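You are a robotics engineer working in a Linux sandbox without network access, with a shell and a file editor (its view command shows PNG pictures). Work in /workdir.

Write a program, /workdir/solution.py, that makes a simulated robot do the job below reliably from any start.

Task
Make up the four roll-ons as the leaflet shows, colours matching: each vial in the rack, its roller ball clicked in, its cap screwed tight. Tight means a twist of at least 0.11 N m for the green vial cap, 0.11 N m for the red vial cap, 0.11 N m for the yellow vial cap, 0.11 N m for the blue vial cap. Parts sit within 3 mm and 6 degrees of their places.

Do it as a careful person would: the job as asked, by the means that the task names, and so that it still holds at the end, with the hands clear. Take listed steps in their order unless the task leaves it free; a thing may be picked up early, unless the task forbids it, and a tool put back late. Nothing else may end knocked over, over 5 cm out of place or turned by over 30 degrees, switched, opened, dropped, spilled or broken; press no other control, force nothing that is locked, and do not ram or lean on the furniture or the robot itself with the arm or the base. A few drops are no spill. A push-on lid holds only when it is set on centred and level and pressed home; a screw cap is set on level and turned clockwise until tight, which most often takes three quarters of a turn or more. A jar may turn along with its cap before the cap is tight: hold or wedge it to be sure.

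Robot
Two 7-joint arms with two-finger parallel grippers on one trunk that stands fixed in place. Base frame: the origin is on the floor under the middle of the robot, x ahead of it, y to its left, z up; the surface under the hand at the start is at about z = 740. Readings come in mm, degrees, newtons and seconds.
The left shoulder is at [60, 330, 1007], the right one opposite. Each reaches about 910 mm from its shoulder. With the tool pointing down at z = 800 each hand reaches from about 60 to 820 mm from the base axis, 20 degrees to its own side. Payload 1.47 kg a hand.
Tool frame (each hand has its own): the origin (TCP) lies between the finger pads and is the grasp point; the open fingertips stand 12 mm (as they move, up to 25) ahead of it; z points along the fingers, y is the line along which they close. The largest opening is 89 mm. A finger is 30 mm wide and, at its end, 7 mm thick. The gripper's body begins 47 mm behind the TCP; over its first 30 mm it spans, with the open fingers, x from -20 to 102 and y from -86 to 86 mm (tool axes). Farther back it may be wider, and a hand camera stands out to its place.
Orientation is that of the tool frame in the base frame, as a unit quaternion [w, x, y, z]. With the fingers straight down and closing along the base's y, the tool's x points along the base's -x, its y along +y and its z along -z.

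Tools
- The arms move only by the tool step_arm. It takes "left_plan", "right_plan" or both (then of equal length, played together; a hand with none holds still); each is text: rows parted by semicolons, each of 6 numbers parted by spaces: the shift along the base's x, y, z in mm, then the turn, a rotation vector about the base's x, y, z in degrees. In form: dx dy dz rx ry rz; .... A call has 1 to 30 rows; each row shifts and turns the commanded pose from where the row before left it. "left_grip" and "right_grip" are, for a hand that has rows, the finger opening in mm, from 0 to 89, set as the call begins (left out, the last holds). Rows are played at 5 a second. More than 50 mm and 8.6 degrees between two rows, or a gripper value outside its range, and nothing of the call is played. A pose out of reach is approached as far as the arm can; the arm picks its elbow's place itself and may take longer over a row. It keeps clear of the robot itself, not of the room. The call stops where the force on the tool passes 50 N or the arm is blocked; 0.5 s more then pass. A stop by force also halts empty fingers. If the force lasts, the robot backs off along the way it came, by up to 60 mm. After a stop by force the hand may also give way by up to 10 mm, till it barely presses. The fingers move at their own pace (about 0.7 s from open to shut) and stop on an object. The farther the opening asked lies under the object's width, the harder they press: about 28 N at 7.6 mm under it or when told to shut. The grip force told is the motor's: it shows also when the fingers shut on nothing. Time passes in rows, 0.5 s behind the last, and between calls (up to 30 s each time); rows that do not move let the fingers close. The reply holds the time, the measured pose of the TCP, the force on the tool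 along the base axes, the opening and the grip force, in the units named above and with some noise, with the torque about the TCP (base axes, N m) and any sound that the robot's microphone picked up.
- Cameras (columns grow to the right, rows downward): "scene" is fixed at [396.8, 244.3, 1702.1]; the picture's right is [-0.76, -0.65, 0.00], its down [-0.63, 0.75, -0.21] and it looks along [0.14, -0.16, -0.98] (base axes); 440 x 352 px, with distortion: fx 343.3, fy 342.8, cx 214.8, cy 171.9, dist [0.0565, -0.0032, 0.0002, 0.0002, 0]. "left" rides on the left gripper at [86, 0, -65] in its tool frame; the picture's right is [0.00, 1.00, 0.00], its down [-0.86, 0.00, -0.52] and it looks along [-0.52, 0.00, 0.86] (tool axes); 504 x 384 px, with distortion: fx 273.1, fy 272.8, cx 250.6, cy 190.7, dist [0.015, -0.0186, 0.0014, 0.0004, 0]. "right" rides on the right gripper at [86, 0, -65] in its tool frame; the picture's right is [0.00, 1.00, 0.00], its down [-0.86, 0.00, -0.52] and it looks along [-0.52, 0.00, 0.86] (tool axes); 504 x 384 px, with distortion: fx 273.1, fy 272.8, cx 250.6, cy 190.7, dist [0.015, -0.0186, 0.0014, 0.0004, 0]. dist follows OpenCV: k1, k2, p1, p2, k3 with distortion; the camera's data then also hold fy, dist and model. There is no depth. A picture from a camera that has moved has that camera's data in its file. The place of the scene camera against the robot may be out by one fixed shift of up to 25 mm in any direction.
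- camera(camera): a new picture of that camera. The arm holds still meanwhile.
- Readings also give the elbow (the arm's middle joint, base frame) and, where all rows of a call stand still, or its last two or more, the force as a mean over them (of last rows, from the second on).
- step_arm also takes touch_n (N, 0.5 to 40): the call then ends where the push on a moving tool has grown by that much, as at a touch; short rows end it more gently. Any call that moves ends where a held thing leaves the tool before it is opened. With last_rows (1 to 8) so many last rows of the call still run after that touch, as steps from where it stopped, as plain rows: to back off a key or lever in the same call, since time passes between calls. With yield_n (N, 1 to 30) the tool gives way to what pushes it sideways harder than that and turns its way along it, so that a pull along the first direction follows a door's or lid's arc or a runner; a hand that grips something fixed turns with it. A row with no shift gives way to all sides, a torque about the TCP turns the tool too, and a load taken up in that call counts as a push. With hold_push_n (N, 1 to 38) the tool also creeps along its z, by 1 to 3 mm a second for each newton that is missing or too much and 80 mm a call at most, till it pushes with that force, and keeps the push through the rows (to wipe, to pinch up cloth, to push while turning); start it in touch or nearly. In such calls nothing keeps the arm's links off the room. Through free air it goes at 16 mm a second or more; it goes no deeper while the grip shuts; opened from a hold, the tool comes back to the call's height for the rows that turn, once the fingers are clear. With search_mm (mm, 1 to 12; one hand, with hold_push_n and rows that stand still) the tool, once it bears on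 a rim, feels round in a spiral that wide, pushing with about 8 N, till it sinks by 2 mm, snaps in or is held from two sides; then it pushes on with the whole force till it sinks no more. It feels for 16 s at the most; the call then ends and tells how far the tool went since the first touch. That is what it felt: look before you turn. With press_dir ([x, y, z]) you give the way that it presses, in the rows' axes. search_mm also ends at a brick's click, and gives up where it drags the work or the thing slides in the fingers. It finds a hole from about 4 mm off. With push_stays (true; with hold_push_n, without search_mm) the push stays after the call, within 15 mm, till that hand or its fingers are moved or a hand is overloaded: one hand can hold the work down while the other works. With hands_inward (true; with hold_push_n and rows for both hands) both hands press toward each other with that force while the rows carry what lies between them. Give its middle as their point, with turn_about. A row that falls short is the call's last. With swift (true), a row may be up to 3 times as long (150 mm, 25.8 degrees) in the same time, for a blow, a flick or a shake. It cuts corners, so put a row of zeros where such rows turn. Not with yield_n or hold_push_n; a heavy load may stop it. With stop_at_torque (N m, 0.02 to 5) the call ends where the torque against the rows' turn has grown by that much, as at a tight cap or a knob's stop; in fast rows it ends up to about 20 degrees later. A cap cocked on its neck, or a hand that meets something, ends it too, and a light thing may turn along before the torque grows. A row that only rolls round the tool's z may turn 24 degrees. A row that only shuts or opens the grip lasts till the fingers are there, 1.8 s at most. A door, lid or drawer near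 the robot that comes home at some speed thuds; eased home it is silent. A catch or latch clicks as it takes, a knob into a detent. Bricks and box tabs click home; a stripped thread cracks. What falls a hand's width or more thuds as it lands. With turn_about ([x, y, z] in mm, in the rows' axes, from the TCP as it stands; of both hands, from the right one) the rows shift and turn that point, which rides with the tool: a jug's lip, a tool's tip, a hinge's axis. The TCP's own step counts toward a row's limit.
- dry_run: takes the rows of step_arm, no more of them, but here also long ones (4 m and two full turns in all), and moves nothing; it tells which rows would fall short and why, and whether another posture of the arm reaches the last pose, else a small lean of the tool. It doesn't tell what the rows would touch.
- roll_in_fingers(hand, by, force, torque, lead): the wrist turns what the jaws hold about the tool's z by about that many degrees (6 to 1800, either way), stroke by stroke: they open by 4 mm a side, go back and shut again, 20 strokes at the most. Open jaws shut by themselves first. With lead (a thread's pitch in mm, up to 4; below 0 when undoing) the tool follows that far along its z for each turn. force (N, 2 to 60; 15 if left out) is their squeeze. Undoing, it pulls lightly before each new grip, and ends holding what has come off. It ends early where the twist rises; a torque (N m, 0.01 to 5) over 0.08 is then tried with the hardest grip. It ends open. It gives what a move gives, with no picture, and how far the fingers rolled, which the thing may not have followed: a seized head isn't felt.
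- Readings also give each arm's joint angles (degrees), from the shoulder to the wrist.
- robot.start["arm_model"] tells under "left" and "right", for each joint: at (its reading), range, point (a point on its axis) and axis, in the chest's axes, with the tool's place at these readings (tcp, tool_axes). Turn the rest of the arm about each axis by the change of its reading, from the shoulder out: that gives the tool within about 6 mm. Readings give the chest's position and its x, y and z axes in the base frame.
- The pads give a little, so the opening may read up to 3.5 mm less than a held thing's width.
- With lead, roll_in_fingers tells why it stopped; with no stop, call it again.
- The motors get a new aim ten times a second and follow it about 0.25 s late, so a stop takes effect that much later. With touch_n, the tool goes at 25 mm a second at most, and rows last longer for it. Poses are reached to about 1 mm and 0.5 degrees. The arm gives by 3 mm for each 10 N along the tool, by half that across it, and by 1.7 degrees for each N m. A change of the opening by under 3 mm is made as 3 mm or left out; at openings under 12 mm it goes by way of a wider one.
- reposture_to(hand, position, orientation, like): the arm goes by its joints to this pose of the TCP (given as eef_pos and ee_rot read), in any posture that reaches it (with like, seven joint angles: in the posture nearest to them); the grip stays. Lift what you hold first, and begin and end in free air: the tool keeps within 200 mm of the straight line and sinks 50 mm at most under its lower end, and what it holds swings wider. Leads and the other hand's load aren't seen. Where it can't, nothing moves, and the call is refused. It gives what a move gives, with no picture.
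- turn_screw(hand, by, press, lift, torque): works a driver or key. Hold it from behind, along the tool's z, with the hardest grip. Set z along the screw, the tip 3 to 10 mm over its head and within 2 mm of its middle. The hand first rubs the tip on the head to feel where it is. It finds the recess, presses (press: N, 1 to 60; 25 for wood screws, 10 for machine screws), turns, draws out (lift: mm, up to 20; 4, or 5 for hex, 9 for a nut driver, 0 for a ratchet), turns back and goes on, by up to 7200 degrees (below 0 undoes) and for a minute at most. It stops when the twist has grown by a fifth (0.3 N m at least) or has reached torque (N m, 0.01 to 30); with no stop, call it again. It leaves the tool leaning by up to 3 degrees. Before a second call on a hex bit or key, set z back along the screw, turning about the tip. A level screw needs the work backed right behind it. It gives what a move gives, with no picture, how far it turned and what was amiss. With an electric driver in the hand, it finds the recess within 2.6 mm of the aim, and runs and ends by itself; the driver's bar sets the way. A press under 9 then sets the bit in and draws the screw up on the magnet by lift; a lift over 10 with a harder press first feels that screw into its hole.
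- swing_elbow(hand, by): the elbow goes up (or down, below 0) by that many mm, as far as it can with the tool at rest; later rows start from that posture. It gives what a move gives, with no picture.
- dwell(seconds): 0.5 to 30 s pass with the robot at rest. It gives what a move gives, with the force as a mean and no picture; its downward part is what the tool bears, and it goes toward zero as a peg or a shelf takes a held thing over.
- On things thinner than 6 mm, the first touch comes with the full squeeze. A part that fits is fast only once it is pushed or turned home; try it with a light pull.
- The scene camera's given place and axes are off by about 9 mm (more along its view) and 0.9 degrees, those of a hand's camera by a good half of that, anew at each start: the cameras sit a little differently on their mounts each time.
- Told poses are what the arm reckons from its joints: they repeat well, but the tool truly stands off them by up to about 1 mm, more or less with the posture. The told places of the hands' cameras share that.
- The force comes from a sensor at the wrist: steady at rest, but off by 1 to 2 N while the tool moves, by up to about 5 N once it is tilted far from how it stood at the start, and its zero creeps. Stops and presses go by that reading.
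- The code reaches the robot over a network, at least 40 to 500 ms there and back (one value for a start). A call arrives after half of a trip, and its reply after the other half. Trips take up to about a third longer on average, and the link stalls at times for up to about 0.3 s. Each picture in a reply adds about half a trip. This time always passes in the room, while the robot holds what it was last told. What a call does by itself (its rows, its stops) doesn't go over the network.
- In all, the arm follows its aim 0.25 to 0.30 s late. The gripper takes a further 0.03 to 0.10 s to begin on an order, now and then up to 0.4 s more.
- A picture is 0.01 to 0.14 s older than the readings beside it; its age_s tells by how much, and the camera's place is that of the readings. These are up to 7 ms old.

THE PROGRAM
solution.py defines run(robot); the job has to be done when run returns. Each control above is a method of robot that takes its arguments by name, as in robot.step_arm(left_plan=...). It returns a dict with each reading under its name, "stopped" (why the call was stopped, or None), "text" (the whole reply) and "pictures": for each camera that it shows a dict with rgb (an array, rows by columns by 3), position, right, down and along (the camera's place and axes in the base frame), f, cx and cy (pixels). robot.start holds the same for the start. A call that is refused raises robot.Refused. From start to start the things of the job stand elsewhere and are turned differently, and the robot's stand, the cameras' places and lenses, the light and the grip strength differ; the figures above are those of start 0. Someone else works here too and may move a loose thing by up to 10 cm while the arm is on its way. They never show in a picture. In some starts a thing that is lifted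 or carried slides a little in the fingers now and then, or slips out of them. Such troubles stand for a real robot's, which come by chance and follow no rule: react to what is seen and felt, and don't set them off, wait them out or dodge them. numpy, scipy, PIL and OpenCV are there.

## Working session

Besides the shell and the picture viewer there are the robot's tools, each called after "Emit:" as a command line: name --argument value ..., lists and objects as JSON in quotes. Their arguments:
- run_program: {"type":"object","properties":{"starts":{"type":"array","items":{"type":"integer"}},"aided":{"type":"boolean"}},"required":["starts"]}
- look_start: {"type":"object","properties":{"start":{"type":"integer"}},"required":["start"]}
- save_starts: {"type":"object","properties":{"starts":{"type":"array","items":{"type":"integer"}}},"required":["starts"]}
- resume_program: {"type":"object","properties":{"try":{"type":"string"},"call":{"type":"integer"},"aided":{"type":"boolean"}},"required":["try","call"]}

Start 0 reads:
time: 0.0
left_eef_pos: [412.1, 211.1, 1037.3]
left_ee_rot: [0.0, 0.0, 1.0, 0.0]
left_ft_force: [0.0, 0.0, 0.0]
left_moment: [0.0, 0.0, 0.0]
left_finger_gap: 88.8
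left_grasp_force: 0.1
left_joint angles: [37.9, -21.8, -16.2, 126.1, -6.2, 75.1, -155.6]
left_elbow: [19.9, 380.0, 1297.8]
right_eef_pos: [429.9, -172.0, 1049.0]
right_ee_rot: [0.001, 0.0, 1.0, 0.0]
right_ft_force: [0.0, 0.0, 0.0]
right_moment: [0.0, 0.0, 0.0]
right_finger_gap: 88.8
right_grasp_force: 0.2
right_joint angles: [84.4, -25.9, -50.1, 118.2, -20.0, 79.7, -139.0]
right_elbow: [91.0, -431.0, 1285.0]
chest position: [-0.1, 0.0, 1006.8]
chest axes: [[1.0, 0.0004, 0.0], [-0.0004, 1.0, 0.0], [0.0, 0.0, 1.0]]
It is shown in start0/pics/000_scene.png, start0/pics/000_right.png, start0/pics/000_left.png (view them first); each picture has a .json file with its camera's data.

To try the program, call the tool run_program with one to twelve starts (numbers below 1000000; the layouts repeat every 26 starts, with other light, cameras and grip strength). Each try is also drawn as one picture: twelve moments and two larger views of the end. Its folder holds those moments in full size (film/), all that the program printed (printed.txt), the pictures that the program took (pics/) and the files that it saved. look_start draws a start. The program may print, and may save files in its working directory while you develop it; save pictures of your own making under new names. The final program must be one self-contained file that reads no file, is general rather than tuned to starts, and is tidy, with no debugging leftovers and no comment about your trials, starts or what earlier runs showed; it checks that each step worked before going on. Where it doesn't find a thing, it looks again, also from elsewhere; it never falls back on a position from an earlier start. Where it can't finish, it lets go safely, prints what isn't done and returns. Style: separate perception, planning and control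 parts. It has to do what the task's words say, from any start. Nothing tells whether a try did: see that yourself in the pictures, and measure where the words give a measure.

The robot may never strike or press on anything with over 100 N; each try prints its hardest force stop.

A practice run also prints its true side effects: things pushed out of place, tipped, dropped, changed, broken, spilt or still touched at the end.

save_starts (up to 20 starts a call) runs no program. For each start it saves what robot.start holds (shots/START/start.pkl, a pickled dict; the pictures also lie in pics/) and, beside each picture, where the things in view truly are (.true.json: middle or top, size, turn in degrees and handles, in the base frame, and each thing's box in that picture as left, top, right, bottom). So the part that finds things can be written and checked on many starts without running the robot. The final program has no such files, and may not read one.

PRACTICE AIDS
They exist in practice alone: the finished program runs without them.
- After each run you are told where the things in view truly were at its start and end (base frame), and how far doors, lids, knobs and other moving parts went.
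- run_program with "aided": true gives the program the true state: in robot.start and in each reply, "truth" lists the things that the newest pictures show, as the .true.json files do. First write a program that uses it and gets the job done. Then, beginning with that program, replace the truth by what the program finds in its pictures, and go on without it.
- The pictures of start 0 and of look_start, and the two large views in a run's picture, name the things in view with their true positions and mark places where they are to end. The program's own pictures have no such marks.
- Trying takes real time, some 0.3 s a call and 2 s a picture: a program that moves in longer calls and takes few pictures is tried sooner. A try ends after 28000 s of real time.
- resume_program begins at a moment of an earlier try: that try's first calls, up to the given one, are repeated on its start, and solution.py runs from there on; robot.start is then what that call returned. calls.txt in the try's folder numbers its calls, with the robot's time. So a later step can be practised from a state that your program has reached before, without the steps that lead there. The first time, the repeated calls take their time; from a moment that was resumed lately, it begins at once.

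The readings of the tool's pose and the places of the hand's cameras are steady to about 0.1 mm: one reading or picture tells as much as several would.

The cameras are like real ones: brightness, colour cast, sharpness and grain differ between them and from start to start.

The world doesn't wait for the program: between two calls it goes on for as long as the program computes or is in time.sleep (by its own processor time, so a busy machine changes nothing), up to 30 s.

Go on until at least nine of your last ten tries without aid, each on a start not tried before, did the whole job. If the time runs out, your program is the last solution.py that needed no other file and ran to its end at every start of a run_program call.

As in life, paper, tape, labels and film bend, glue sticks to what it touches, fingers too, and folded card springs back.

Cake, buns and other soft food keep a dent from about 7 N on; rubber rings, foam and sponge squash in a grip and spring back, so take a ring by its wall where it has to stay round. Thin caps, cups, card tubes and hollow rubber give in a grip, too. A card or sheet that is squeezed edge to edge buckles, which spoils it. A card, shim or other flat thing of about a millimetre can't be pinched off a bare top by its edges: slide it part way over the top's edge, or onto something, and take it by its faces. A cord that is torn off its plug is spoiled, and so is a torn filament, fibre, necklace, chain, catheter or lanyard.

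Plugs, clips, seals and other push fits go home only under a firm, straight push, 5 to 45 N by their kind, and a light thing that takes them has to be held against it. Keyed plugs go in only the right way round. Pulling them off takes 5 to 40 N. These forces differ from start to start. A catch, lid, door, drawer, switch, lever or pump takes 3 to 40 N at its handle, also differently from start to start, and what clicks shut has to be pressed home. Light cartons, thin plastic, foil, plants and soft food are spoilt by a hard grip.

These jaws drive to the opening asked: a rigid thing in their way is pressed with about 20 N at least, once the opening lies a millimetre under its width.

```bash
cd /workdir; ls -laR . | head -50; cat start0/pics/*.json; nproc; python3 -V
```

```text
.:
total 16
drwxr-xr-x  4 agent agent 4096 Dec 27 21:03 .
drwxr-xr-x 22 root  root  4096 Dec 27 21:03 ..
drwxr-xr-x  2 agent agent 4096 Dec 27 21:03 pics
drwxr-xr-x  3 agent agent 4096 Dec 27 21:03 start0

./pics:
total 8
drwxr-xr-x 2 agent agent 4096 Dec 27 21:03 .
drwxr-xr-x 4 agent agent 4096 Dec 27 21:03 ..

./start0:
total 12
drwxr-xr-x 3 agent agent 4096 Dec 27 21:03 .
drwxr-xr-x 4 agent agent 4096 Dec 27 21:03 ..
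drwxr-xr-x 2 agent agent 4096 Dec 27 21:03 pics

./start0/pics:
total 720
drwxr-xr-x 2 agent agent   4096 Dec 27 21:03 .
drwxr-xr-x 3 agent agent   4096 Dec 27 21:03 ..
-rw-r--r-- 1 agent agent    271 Jan  1  1970 000_left.json
-rw-r--r-- 1 agent agent 264823 Jan  1  1970 000_left.png
-rw-r--r-- 1 agent agent    272 Jan  1  1970 000_right.json
-rw-r--r-- 1 agent agent 228441 Jan  1  1970 000_right.png
-rw-r--r-- 1 agent agent    274 Jan  1  1970 000_scene.json
-rw-r--r-- 1 agent agent 218078 Jan  1  1970 000_scene.png
{"position": [326.0, 210.9, 1101.5], "right": [0.0001, 1.0, -0.0007], "down": [0.8558, 0.0002, 0.5173], "along": [0.5173, -0.0006, -0.8558], "f": 273.1, "cx": 250.6, "cy": 190.7, "fy": 272.8, "dist": [0.015, -0.0186, 0.0014, 0.0004, 0], "model": "radial", "age_s": 0.044}{"position": [343.1, -172.2, 1113.8], "right": [0.0006, 1.0, -0.0012], "down": [0.8555, 0.0002, 0.5178], "along": [0.5178, -0.0013, -0.8555], "f": 273.1, "cx": 250.6, "cy": 190.7, "fy": 272.8, "dist": [0.015, -0.0186, 0.0014, 0.0004, 0], "model": "radial", "age_s": 0.025}{"position": [396.8, 244.3, 1702.1], "right": [-0.763, -0.6464, 0.0], "down": [-0.6319, 0.7458, -0.2107], "along": [0.1362, -0.1608, -0.9775], "f": 343.3, "cx": 214.8, "cy": 171.9, "fy": 342.8, "dist": [0.0565, -0.0032, 0.0002, 0.0002, 0], "model": "radial", "age_s": 0.025}2
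Python 3.13.15
```

View /workdir/start0/pics/000_scene.png

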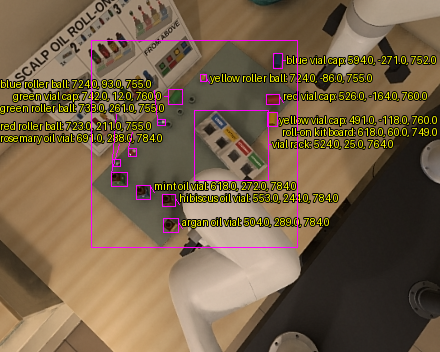

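View /workdir/start0/pics/000_right.png

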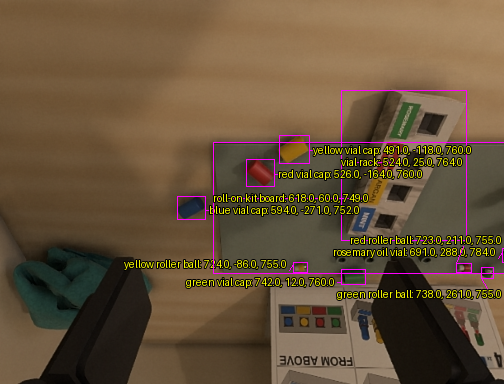

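View /workdir/start0/pics/000_left.png

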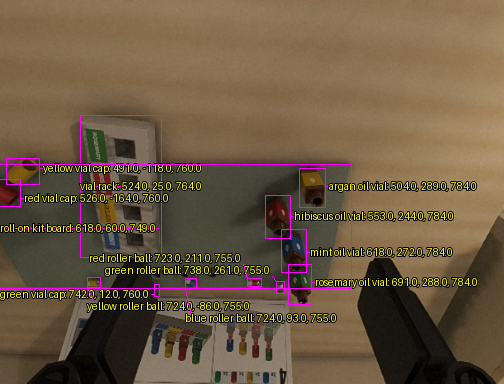

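Emit:
save_starts --starts '[0,1,2,3,4,5,6,7,8,9,10,11,12,13,14,15,16,17,18,19]'

```text
shots/0: start.pkl, pics/000_scene.true.json, pics/000_right.true.json, pics/000_left.true.json
shots/1: start.pkl, pics/000_scene.true.json, pics/000_right.true.json, pics/000_left.true.json
shots/2: start.pkl, pics/000_scene.true.json, pics/000_right.true.json, pics/000_left.true.json
shots/3: start.pkl, pics/000_scene.true.json, pics/000_right.true.json, pics/000_left.true.json
shots/4: start.pkl, pics/000_scene.true.json, pics/000_right.true.json, pics/000_left.true.json
shots/5: start.pkl, pics/000_scene.true.json, pics/000_right.true.json, pics/000_left.true.json
shots/6: start.pkl, pics/000_scene.true.json, pics/000_right.true.json, pics/000_left.true.json
shots/7: start.pkl, pics/000_scene.true.json, pics/000_right.true.json, pics/000_left.true.json
shots/8: start.pkl, pics/000_scene.true.json, pics/000_right.true.json, pics/000_left.true.json
shots/9: start.pkl, pics/000_scene.true.json, pics/000_right.true.json, pics/000_left.true.json
shots/10: start.pkl, pics/000_scene.true.json, pics/000_right.true.json, pics/000_left.true.json
shots/11: start.pkl, pics/000_scene.true.json, pics/000_right.true.json, pics/000_left.true.json
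shots/12: start.pkl, pics/000_scene.true.json, pics/000_right.true.json, pics/000_left.true.json
shots/13: start.pkl, pics/000_scene.true.json, pics/000_right.true.json, pics/000_left.true.json
shots/14: start.pkl, pics/000_scene.true.json, pics/000_right.true.json, pics/000_left.true.json
shots/15: start.pkl, pics/000_scene.true.json, pics/000_right.true.json, pics/000_left.true.json
shots/16: start.pkl, pics/000_scene.true.json, pics/000_right.true.json, pics/000_left.true.json
shots/17: start.pkl, pics/000_scene.true.json, pics/000_right.true.json, pics/000_left.true.json
shots/18: start.pkl, pics/000_scene.true.json, pics/000_right.true.json, pics/000_left.true.json
shots/19: start.pkl, pics/000_scene.true.json, pics/000_right.true.json, pics/000_left.true.json
```

Emit:
look_start --start 1

```text
time: 0.0
left_eef_pos: [414.8, 205.3, 1062.7]
left_ee_rot: [0.0, 0.0, 1.0, 0.0]
left_ft_force: [0.0, 0.0, 0.0]
left_moment: [0.0, 0.0, 0.0]
left_finger_gap: 88.8
left_grasp_force: 0.0
left_joint angles: [37.8, -20.9, -15.3, 121.2, -5.5, 79.0, -155.4]
left_elbow: [23.2, 376.0, 1299.1]
right_eef_pos: [407.3, -219.7, 1056.2]
right_ee_rot: [0.001, 0.0, 1.0, 0.0]
right_ft_force: [0.0, 0.0, 0.0]
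right_moment: [0.0, 0.0, 0.0]
right_finger_gap: 88.8
right_grasp_force: 0.0
right_joint angles: [78.1, -35.6, -45.2, 123.0, -24.6, 84.3, -138.7]
right_elbow: [67.9, -475.1, 1267.1]
chest position: [0.0, -0.1, 1006.8]
chest axes: [[1.0, 0.0004, 0.0], [-0.0004, 1.0, 0.0], [0.0, 0.0, 1.0]]
pictures: runs/002_start1/pics/000_scene.png, runs/002_start1/pics/000_right.png, runs/002_start1/pics/000_left.png
```

```bash
cd /workdir; ls -R shots/0; for f in shots/0/pics/*.true.json; do echo $f; cat $f; echo; done; python3 -c "
import pickle
s=pickle.load(open('shots/0/start.pkl','rb'))
for k,v in s.items():
    if k=='pictures':
        for c,p in v.items(): print(c,{a:(b.shape if hasattr(b,'shape') else b) for a,b in p.items()})
    else: print(k,':',v)
"; pip list 2>/dev/null
```

```text
shots/0:
pics
start.pkl

shots/0/pics:
000_left.json
000_left.png
000_left.true.json
000_right.json
000_right.png
000_right.true.json
000_scene.json
000_scene.png
000_scene.true.json
shots/0/pics/000_left.true.json
{"time_s": 0.0, "things": [{"name": "vial rack", "centre": [524.0, 25.0, 764.0], "size": [210.0, 80.0, 34.0], "yaw": -7.0, "tilt": 1, "foot_top_z": [745.0, 783.0], "box": [80, 115, 161, 257]}, {"name": "rosemary oil vial", "centre": [691.0, 288.0, 784.0], "size": [24.0, 24.0, 72.0], "yaw": -46.0, "tilt": 0, "foot_top_z": [748.0, 820.0], "box": [288, 264, 311, 304]}, {"name": "hibiscus oil vial", "centre": [553.0, 244.0, 784.0], "size": [24.0, 24.0, 72.0], "yaw": 49.0, "tilt": 0, "foot_top_z": [748.0, 820.0], "box": [265, 195, 290, 238]}, {"name": "argan oil vial", "centre": [504.0, 289.0, 784.0], "size": [24.0, 24.0, 72.0], "yaw": -85.0, "tilt": 0, "foot_top_z": [748.0, 820.0], "box": [299, 168, 325, 207]}, {"name": "mint oil vial", "centre": [618.0, 272.0, 784.0], "size": [24.0, 24.0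, 72.0], "yaw": 55.0, "tilt": 0, "foot_top_z": [748.0, 820.0], "box": [281, 229, 306, 272]}, {"name": "green roller ball", "centre": [738.0, 261.0, 755.0], "size": [15.0, 15.0, 24.0], "yaw": 96.0, "tilt": 90, "foot_top_z": [747.0, 764.0], "box": [276, 281, 284, 293]}, {"name": "green vial cap", "centre": [742.0, 12.0, 760.0], "size": [24.0, 24.0, 35.0], "yaw": -173.0, "tilt": 90, "foot_top_z": [745.0, 774.0], "box": [154, 284, 159, 296]}, {"name": "red roller ball", "centre": [723.0, 211.0, 755.0], "size": [15.0, 15.0, 24.0], "yaw": -2.0, "tilt": 90, "foot_top_z": [747.0, 764.0], "box": [247, 278, 261, 286]}, {"name": "red vial cap", "centre": [526.0, -164.0, 760.0], "size": [24.0, 24.0, 35.0], "yaw": 137.0, "tilt": 90, "foot_top_z": [745.0, 774.0], "box": [-9, 179, 20, 206]}, {"name": "yellow roller ball", "centre": [724.0, -86.0, 755.0], "size": [15.0, 15.0, 24.0], "yaw": 14.0, "tilt": 90, "foot_top_z": [747.0, 764.0], "box": [87, 277, 100, 287]}, {"name": "yellow vial cap", "centre": [491.0, -118.0, 760.0], "size": [24.0, 24.0, 35.0], "yaw": -145.0, "tilt": 90, "foot_top_z": [745.0, 774.0], "box": [6, 158, 39, 184]}, {"name": "blue roller ball", "centre": [724.0, 93.0, 755.0], "size": [15.0, 15.0, 24.0], "yaw": -45.0, "tilt": 90, "foot_top_z": [747.0, 764.0], "box": [185, 278, 196, 288]}, {"name": "blue vial cap", "centre": [594.0, -271.0, 752.0], "size": [24.0, 24.0, 35.0], "yaw": -148.0, "tilt": 90, "foot_top_z": [737.0, 766.0]}, {"name": "roll-on kit board", "centre": [618.0, 60.0, 749.0], "size": [580.0, 260.0, 18.0], "yaw": -90.0, "tilt": 0, "foot_top_z": [740.0, 758.0], "box": [-9, 164, 351, 288]}]}
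shots/0/pics/000_right.true.json
{"time_s": 0.0, "things": [{"name": "vial rack", "centre": [524.0, 25.0, 764.0], "size": [210.0, 80.0, 34.0], "yaw": -7.0, "tilt": 1, "foot_top_z": [745.0, 783.0], "box": [341, 90, 466, 240]}, {"name": "rosemary oil vial", "centre": [691.0, 288.0, 784.0], "size": [24.0, 24.0, 72.0], "yaw": -46.0, "tilt": 0, "foot_top_z": [748.0, 820.0], "box": [502, 248, 510, 262]}, {"name": "hibiscus oil vial", "centre": [553.0, 244.0, 784.0], "size": [24.0, 24.0, 72.0], "yaw": 49.0, "tilt": 0, "foot_top_z": [748.0, 820.0]}, {"name": "argan oil vial", "centre": [504.0, 289.0, 784.0], "size": [24.0, 24.0, 72.0], "yaw": -85.0, "tilt": 0, "foot_top_z": [748.0, 820.0]}, {"name": "mint oil vial", "centre": [618.0, 272.0, 784.0], "size": [24.0, 24.0, 72.0], "yaw": 55.0, "tilt": 0, "foot_top_z": [748.0, 820.0]}, {"name": "green roller ball", "centre": [738.0, 261.0, 755.0], "size": [15.0, 15.0, 24.0], "yaw": 96.0, "tilt": 90, "foot_top_z": [747.0, 764.0], "box": [481, 267, 493, 278]}, {"name": "green vial cap", "centre": [742.0, 12.0, 760.0], "size": [24.0, 24.0, 35.0], "yaw": -173.0, "tilt": 90, "foot_top_z": [745.0, 774.0], "box": [341, 269, 365, 284]}, {"name": "red roller ball", "centre": [723.0, 211.0, 755.0], "size": [15.0, 15.0, 24.0], "yaw": -2.0, "tilt": 90, "foot_top_z": [747.0, 764.0], "box": [456, 263, 471, 272]}, {"name": "red vial cap", "centre": [526.0, -164.0, 760.0], "size": [24.0, 24.0, 35.0], "yaw": 137.0, "tilt": 90, "foot_top_z": [745.0, 774.0], "box": [246, 159, 274, 186]}, {"name": "yellow roller ball", "centre": [724.0, -86.0, 755.0], "size": [15.0, 15.0, 24.0], "yaw": 14.0, "tilt": 90, "foot_top_z": [747.0, 764.0], "box": [293, 262, 307, 272]}, {"name": "yellow vial cap", "centre": [491.0, -118.0, 760.0], "size": [24.0, 24.0, 35.0], "yaw":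 -145.0, "tilt": 90, "foot_top_z": [745.0, 774.0], "box": [279, 135, 309, 163]}, {"name": "blue roller ball", "centre": [724.0, 93.0, 755.0], "size": [15.0, 15.0, 24.0], "yaw": -45.0, "tilt": 90, "foot_top_z": [747.0, 764.0]}, {"name": "blue vial cap", "centre": [594.0, -271.0, 752.0], "size": [24.0, 24.0, 35.0], "yaw": -148.0, "tilt": 90, "foot_top_z": [737.0, 766.0], "box": [177, 196, 205, 219]}, {"name": "roll-on kit board", "centre": [618.0, 60.0, 749.0], "size": [580.0, 260.0, 18.0], "yaw": -90.0, "tilt": 0, "foot_top_z": [740.0, 758.0], "box": [213, 142, 510, 273]}]}
shots/0/pics/000_scene.true.json
{"time_s": 0.0, "things": [{"name": "vial rack", "centre": [524.0, 25.0, 764.0], "size": [210.0, 80.0, 34.0], "yaw": -7.0, "tilt": 1, "foot_top_z": [745.0, 783.0], "box": [194, 110, 268, 180]}, {"name": "rosemary oil vial", "centre": [691.0, 288.0, 784.0], "size": [24.0, 24.0, 72.0], "yaw": -46.0, "tilt": 0, "foot_top_z": [748.0, 820.0], "box": [111, 172, 127, 186]}, {"name": "hibiscus oil vial", "centre": [553.0, 244.0, 784.0], "size": [24.0, 24.0, 72.0], "yaw": 49.0, "tilt": 0, "foot_top_z": [748.0, 820.0], "box": [162, 194, 175, 206]}, {"name": "argan oil vial", "centre": [504.0, 289.0, 784.0], "size": [24.0, 24.0, 72.0], "yaw": -85.0, "tilt": 0, "foot_top_z": [748.0, 820.0], "box": [163, 218, 178, 232]}, {"name": "mint oil vial", "centre": [618.0, 272.0, 784.0], "size": [24.0, 24.0, 72.0], "yaw": 55.0, "tilt": 0, "foot_top_z": [748.0, 820.0], "box": [136, 185, 150, 199]}, {"name": "green roller ball", "centre": [738.0, 261.0, 755.0], "size": [15.0, 15.0, 24.0], "yaw": 96.0, "tilt": 90, "foot_top_z": [747.0, 764.0], "box": [112, 159, 120, 166]}, {"name": "green vial cap", "centre": [742.0, 12.0, 760.0], "size": [24.0, 24.0, 35.0], "yaw": -173.0, "tilt": 90, "foot_top_z":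 [745.0, 774.0], "box": [168, 89, 182, 104]}, {"name": "red roller ball", "centre": [723.0, 211.0, 755.0], "size": [15.0, 15.0, 24.0], "yaw": -2.0, "tilt": 90, "foot_top_z": [747.0, 764.0], "box": [128, 148, 136, 156]}, {"name": "red vial cap", "centre": [526.0, -164.0, 760.0], "size": [24.0, 24.0, 35.0], "yaw": 137.0, "tilt": 90, "foot_top_z": [745.0, 774.0], "box": [266, 94, 279, 104]}, {"name": "yellow roller ball", "centre": [724.0, -86.0, 755.0], "size": [15.0, 15.0, 24.0], "yaw": 14.0, "tilt": 90, "foot_top_z": [747.0, 764.0], "box": [200, 74, 206, 81]}, {"name": "yellow vial cap", "centre": [491.0, -118.0, 760.0], "size": [24.0, 24.0, 35.0], "yaw": -145.0, "tilt": 90, "foot_top_z": [745.0, 774.0], "box": [267, 112, 277, 126]}, {"name": "blue roller ball", "centre": [724.0, 93.0, 755.0], "size": [15.0, 15.0, 24.0], "yaw": -45.0, "tilt": 90, "foot_top_z": [747.0, 764.0], "box": [157, 119, 165, 125]}, {"name": "blue vial cap", "centre": [594.0, -271.0, 752.0], "size": [24.0, 24.0, 35.0], "yaw": -148.0, "tilt": 90, "foot_top_z": [737.0, 766.0], "box": [273, 53, 282, 68]}, {"name": "roll-on kit board", "centre": [618.0, 60.0, 749.0], "size": [580.0, 260.0, 18.0], "yaw": -90.0, "tilt": 0, "foot_top_z": [740.0, 758.0], "box": [91, 40, 297, 247]}]}
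stopped : None
text : time: 0.0
left_eef_pos: [412.1, 211.1, 1037.3]
left_ee_rot: [0.0, 0.0, 1.0, 0.0]
left_ft_force: [0.0, 0.0, 0.0]
left_moment: [0.0, 0.0, 0.0]
left_finger_gap: 88.8
left_grasp_force: 0.1
left_joint angles: [37.9, -21.8, -16.2, 126.1, -6.2, 75.1, -155.6]
left_elbow: [19.9, 380.0, 1297.8]
right_eef_pos: [429.9, -172.0, 1049.0]
right_ee_rot: [0.001, 0.0, 1.0, 0.0]
right_ft_force: [0.0, 0.0, 0.0]
right_moment: [0.0, 0.0, 0.0]
right_finger_gap: 88.8
right_grasp_force: 0.2
right_joint angles: [84.4, -25.9, -50.1, 118.2, -20.0, 79.7, -139.0]
right_elbow: [91.0, -431.0, 1285.0]
chest position: [-0.1, 0.0, 1006.8]
chest axes: [[1.0, 0.0004, 0.0], [-0.0004, 1.0, 0.0], [0.0, 0.0, 1.0]]
time : 0.0
left_eef_pos : [412.1, 211.1, 1037.3]
left_ee_rot : [0.0, 0.0, 1.0, 0.0]
left_ft_force : [0.0, 0.0, 0.0]
left_moment : [0.0, 0.0, 0.0]
left_finger_gap : 88.8
left_grasp_force : 0.1
left_joint angles : [37.9, -21.8, -16.2, 126.1, -6.2, 75.1, -155.6]
left_elbow : [19.9, 380.0, 1297.8]
right_eef_pos : [429.9, -172.0, 1049.0]
right_ee_rot : [0.001, 0.0, 1.0, 0.0]
right_ft_force : [0.0, 0.0, 0.0]
right_moment : [0.0, 0.0, 0.0]
right_finger_gap : 88.8
right_grasp_force : 0.2
right_joint angles : [84.4, -25.9, -50.1, 118.2, -20.0, 79.7, -139.0]
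right_elbow : [91.0, -431.0, 1285.0]
chest position : [-0.1, 0.0, 1006.8]
chest axes : [[1.0, 0.0004, 0.0], [-0.0004, 1.0, 0.0], [0.0, 0.0, 1.0]]
scene {'position': (3,), 'right': (3,), 'down': (3,), 'along': (3,), 'f': 343.3, 'cx': 214.8, 'cy': 171.9, 'fy': 342.8, 'dist': (5,), 'model': 'radial', 'age_s': 0.025, 'rgb': (352, 440, 3)}
right {'position': (3,), 'right': (3,), 'down': (3,), 'along': (3,), 'f': 273.1, 'cx': 250.6, 'cy': 190.7, 'fy': 272.8, 'dist': (5,), 'model': 'radial', 'age_s': 0.025, 'rgb': (384, 504, 3)}
left {'position': (3,), 'right': (3,), 'down': (3,), 'along': (3,), 'f': 273.1, 'cx': 250.6, 'cy': 190.7, 'fy': 272.8, 'dist': (5,), 'model': 'radial', 'age_s': 0.044, 'rgb': (384, 504, 3)}
arm_model : {'left': {'at': [37.89, -21.85, -16.16, 126.05, -6.17, 75.06, -155.56], 'range': [[-175.0, 175.0], [-116.0, 118.0], [-175.0, 175.0], [-3.0, 181.0], [-175.0, 175.0], [-95.0, 178.0], [-175.0, 175.0]], 'point': [[60.0, 330.0, 0.0], [60.0, 330.0, 0.0], [-26.1, 397.0, 272.0], [19.9, 379.8, 290.7], [342.7, 242.3, 277.1], [342.7, 242.3, 277.1], [412.0, 210.9, 180.1]], 'axis': [[0.0, 0.0, -1.0], [0.6141, 0.7892, 0.0], [0.2937, -0.2285, -0.9282], [0.3859, 0.9167, -0.1036], [-0.8799, 0.3995, 0.2573], [0.4135, 0.9105, 0.0003], [-0.0007, 0.0, 1.0]], 'slides': [False, False, False, False, False, False, False], 'tcp': [412.1, 210.8, 30.3], 'tool_axes': [[-1.0, -0.0002, -0.0007], [-0.0002, 1.0, 0.0], [0.0007, 0.0, -1.0]]}, 'right': {'at': [84.37, -25.91, -50.13, 118.24, -20.0, 79.67, -139.01], 'range': [[-175.0, 175.0], [-116.0, 118.0], [-175.0, 175.0], [-3.0, 181.0], [-175.0, 175.0], [-95.0, 178.0], [-175.0, 175.0]], 'point': [[60.0, -330.0, 0.0], [60.0, -330.0, 0.0], [47.4, -457.4, 263.6], [90.5, -431.2, 278.3], [372.1, -221.7, 288.7], [372.1, -221.7, 288.7], [429.6,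 -172.0, 191.7]], 'axis': [[0.0, 0.0, 1.0], [-0.9952, 0.0981, 0.0], [-0.0429, -0.4348, 0.8995], [-0.5702, 0.7499, 0.3354], [0.743, 0.6449, -0.1789], [-0.6557, 0.755, -0.0012], [0.0011, -0.0007, -1.0]], 'slides': [False, False, False, False, False, False, False], 'tcp': [429.8, -172.1, 41.9], 'tool_axes': [[-1.0, 0.0004, -0.0011], [0.0004, 1.0, -0.0007], [0.0011, -0.0007, -1.0]]}}
```

Emit:
save_starts --starts '[20,21,22,23,24,25,26,27,28,29,30,31,32,33,34,35,36,37,38,39]'

```text
shots/20: start.pkl, pics/000_scene.true.json, pics/000_right.true.json, pics/000_left.true.json
shots/21: start.pkl, pics/000_scene.true.json, pics/000_right.true.json, pics/000_left.true.json
shots/22: start.pkl, pics/000_scene.true.json, pics/000_right.true.json, pics/000_left.true.json
shots/23: start.pkl, pics/000_scene.true.json, pics/000_right.true.json, pics/000_left.true.json
shots/24: start.pkl, pics/000_scene.true.json, pics/000_right.true.json, pics/000_left.true.json
shots/25: start.pkl, pics/000_scene.true.json, pics/000_right.true.json, pics/000_left.true.json
shots/26: start.pkl, pics/000_scene.true.json, pics/000_right.true.json, pics/000_left.true.json
shots/27: start.pkl, pics/000_scene.true.json, pics/000_right.true.json, pics/000_left.true.json
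shots/28: start.pkl, pics/000_scene.true.json, pics/000_right.true.json, pics/000_left.true.json
shots/29: start.pkl, pics/000_scene.true.json, pics/000_right.true.json, pics/000_left.true.json
shots/30: start.pkl, pics/000_scene.true.json, pics/000_right.true.json, pics/000_left.true.json
shots/31: start.pkl, pics/000_scene.true.json, pics/000_right.true.json, pics/000_left.true.json
shots/32: start.pkl, pics/000_scene.true.json, pics/000_right.true.json, pics/000_left.true.json
shots/33: start.pkl, pics/000_scene.true.json, pics/000_right.true.json, pics/000_left.true.json
shots/34: start.pkl, pics/000_scene.true.json, pics/000_right.true.json, pics/000_left.true.json
shots/35: start.pkl, pics/000_scene.true.json, pics/000_right.true.json, pics/000_left.true.json
shots/36: start.pkl, pics/000_scene.true.json, pics/000_right.true.json, pics/000_left.true.json
shots/37: start.pkl, pics/000_scene.true.json, pics/000_right.true.json, pics/000_left.true.json
shots/38: start.pkl, pics/000_scene.true.json, pics/000_right.true.json, pics/000_left.true.json
shots/39: start.pkl, pics/000_scene.true.json, pics/000_right.true.json, pics/000_left.true.json
```

```bash
cd /workdir; mkdir -p tmp; cat > tmp/mont.py <<'E'
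import pickle,numpy as np,cv2
from PIL import Image
ims=[]
for s in range(26):
    d=pickle.load(open(f'shots/{s}/start.pkl','rb'))
    im=d['pictures']['scene']['rgb'].copy()
    cv2.putText(im,str(s),(5,20),0,0.7,(255,255,0),2)
    ims.append(im)
for k in range(0,26,12):
    sub=ims[k:k+12]
    while len(sub)<12: sub.append(ims[0]*0)
    Image.fromarray(np.vstack([np.hstack(sub[i:i+4]) for i in range(0,12,4)])).save(f'tmp/scene_{k}.png')
d=pickle.load(open(f'shots/0/start.pkl','rb'))
for c in ['left','right','scene']:
    Image.fromarray(cv2.resize(d['pictures'][c]['rgb'],None,fx=3,fy=3,interpolation=cv2.INTER_CUBIC)).save(f'tmp/s0_{c}.png')
E
python3 tmp/mont.py; python3 -c "import scipy,cv2,numpy,PIL;print(scipy.__version__,cv2.__version__,numpy.__version__)"; python3 -c "import matplotlib; print('mpl')"; python3 -c "import torch"; python3 -c "import sklearn"; which gcc g++ cc; free -g
```

```text
1.16.1 4.12.0 2.3.5
               total        used        free      shared  buff/cache   available
Mem:               3           0           3           0           0           3
Swap:              0           0           0Traceback (most recent call last):
  File "<string>", line 1, in <module>
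    import matplotlib; print('mpl')
    ^^^^^^^^^^^^^^^^^
ModuleNotFoundError: No module named 'matplotlib'
Traceback (most recent call last):
  File "<string>", line 1, in <module>
    import torch
ModuleNotFoundError: No module named 'torch'
Traceback (most recent call last):
  File "<string>", line 1, in <module>
    import sklearn
ModuleNotFoundError: No module named 'sklearn'
which: no gcc in (/usr/local/sbin:/usr/local/bin:/usr/sbin:/usr/bin:/sbin:/bin)
which: no g++ in (/usr/local/sbin:/usr/local/bin:/usr/sbin:/usr/bin:/sbin:/bin)
which: no cc in (/usr/local/sbin:/usr/local/bin:/usr/sbin:/usr/bin:/sbin:/bin)
```

View /workdir/tmp/scene_0.png

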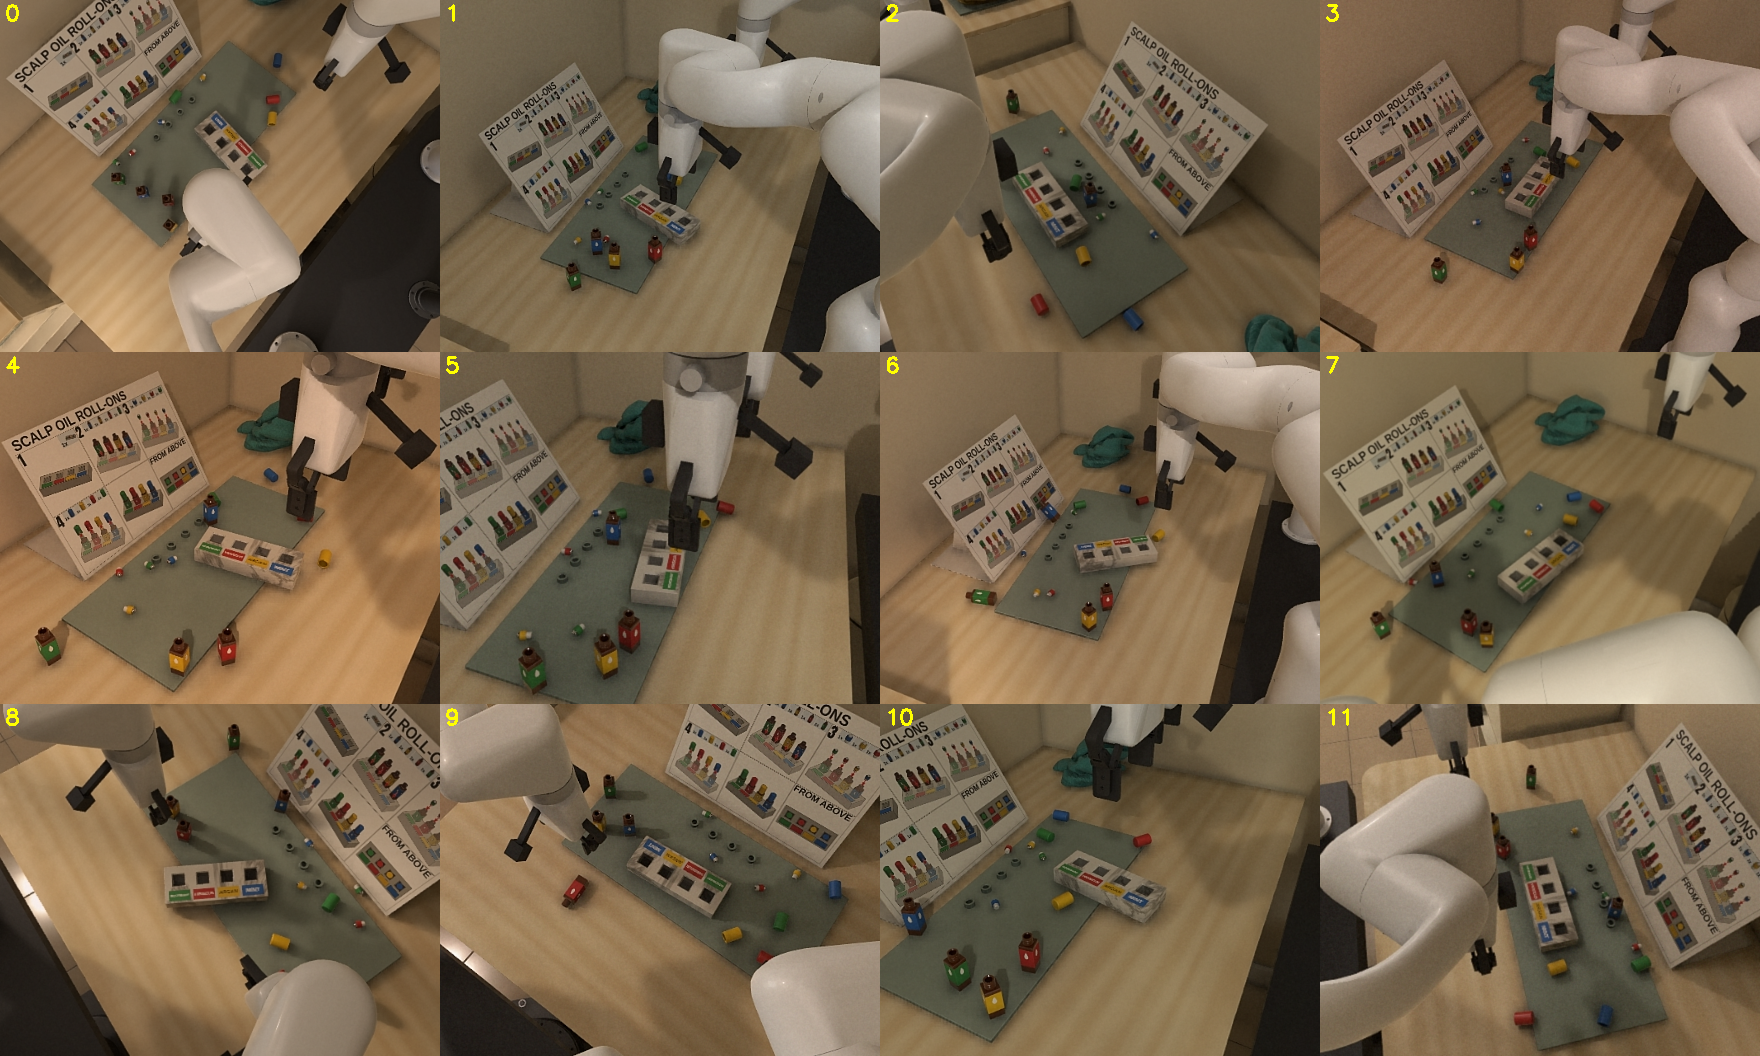

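View /workdir/tmp/s0_left.png

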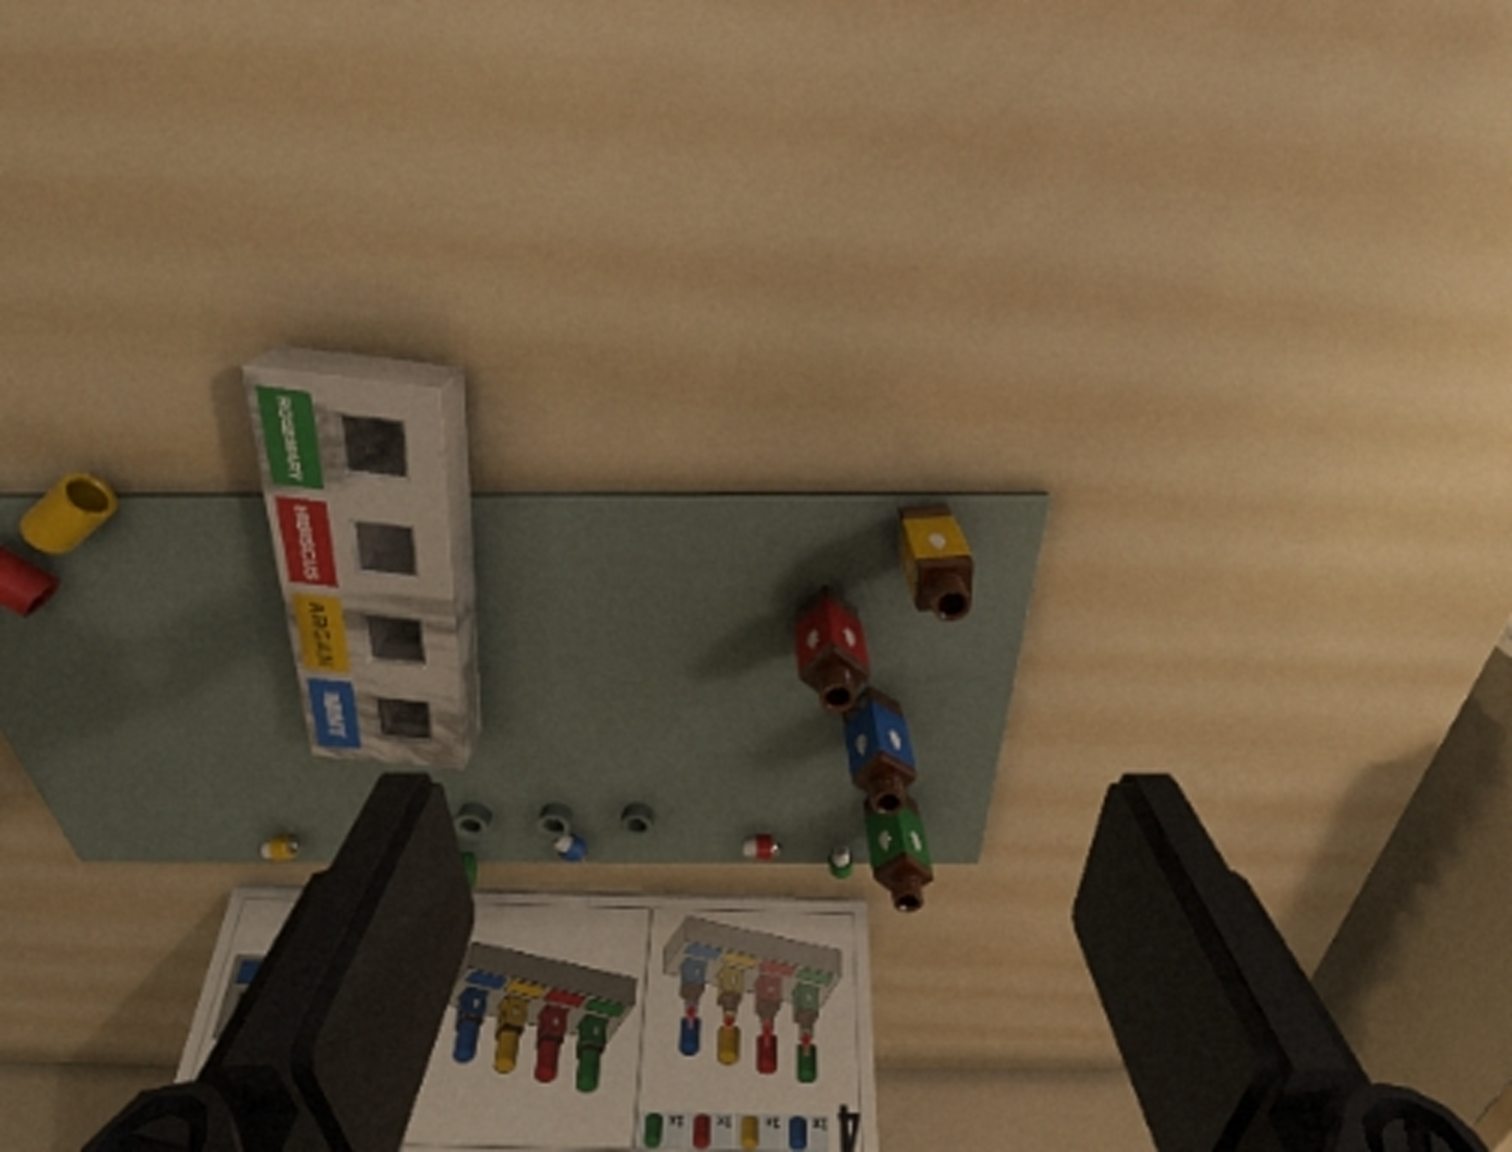

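```bash
cd /workdir; cat > tmp/tab.py <<'E'
import json
for s in range(28):
    t={}
    for c in ['scene','left','right']:
        for th in json.load(open(f'shots/{s}/pics/000_{c}.true.json'))['things']:
            t[th['name']]=th
    print('== start',s,len(t))
    def f(n):
        if n not in t: return '--'
        th=t[n]; c=th['centre']
        return f"({c[0]:.0f},{c[1]:.0f},{c[2]:.0f}) y{th['yaw']:.0f} t{th['tilt']}"
    print('  rack',f('vial rack'),' board',f('roll-on kit board'), t['roll-on kit board']['size'])
    print('  vials',' | '.join(f(n+' oil vial') for n in ['rosemary','hibiscus','argan','mint']))
    print('  balls',' | '.join(f(n+' roller ball') for n in ['green','red','yellow','blue']))
    print('  caps ',' | '.join(f(n+' vial cap') for n in ['green','red','yellow','blue']))
    ex=[n for n in t if not any(k in n for k in ['vial','roller','board'])]
    if ex: print('  extra',[(n,f(n),t[n]['size']) for n in ex])
E
python3 tmp/tab.py
```

```text
== start 0 14
  rack (524,25,764) y-7 t1  board (618,60,749) y-90 t0 [580.0, 260.0, 18.0]
  vials (691,288,784) y-46 t0 | (553,244,784) y49 t0 | (504,289,784) y-85 t0 | (618,272,784) y55 t0
  balls (738,261,755) y96 t90 | (723,211,755) y-2 t90 | (724,-86,755) y14 t90 | (724,93,755) y-45 t90
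  caps  (742,12,760) y-173 t90 | (526,-164,760) y137 t90 | (491,-118,760) y-145 t90 | (594,-271,752) y-148 t90
== start 1 14
  rack (539,9,764) y163 t1  board (618,-40,749) y-90 t0 [580.0, 260.0, 18.0]
  vials (629,285,776) y53 t0 | (491,143,784) y155 t0 | (568,200,784) y-70 t0 | (629,178,784) y-59 t0
  balls (730,-15,755) y-177 t90 | (626,140,755) y-168 t90 | (689,173,755) y-15 t90 | (739,37,755) y-118 t90
  caps  (715,-249,760) y-24 t90 | (549,-248,760) y23 t90 | (550,-151,760) y13 t90 | (592,-152,760) y-89 t90
== start 2 14
  rack (578,-40,765) y-90 t0  board (618,-40,749) y-90 t0 [580.0, 260.0, 18.0]
  vials (658,306,776) y-50 t0 | (504,114,784) y-91 t0 | (431,250,752) y-52 t90 | (663,-83,784) y-15 t0
  balls (660,-131,755) y-25 t90 | (654,111,755) y157 t90 | (725,153,755) y147 t90 | (733,-232,755) y171 t90
  caps  (661,-22,760) y163 t90 | (451,-234,752) y178 t90 | (575,-195,760) y147 t90 | (587,-354,752) y-174 t90
== start 3 14
  rack (575,37,765) y-88 t0  board (615,38,749) y-88 t0 [580.0, 260.0, 18.0]
  vials (627,405,776) y95 t0 | (489,222,784) y154 t0 | (483,296,784) y-96 t0 | (661,55,784) y45 t0
  balls (716,135,755) y164 t90 | (709,-138,755) y130 t90 | (652,96,755) y-109 t90 | (646,225,755) y133 t90
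  caps  (640,-104,760) y76 t90 | (566,-184,760) y105 t90 | (532,-113,760) y73 t90 | (668,-305,752) y73 t90
== start 4 13Traceback (most recent call last):
  File "/workdir/tmp/tab.py", line 12, in <module>
    print('  rack',f('vial rack'),' board',f('roll-on kit board'), t['roll-on kit board']['size'])
                                                                   ~^^^^^^^^^^^^^^^^^^^^^
KeyError: 'roll-on kit board'
```

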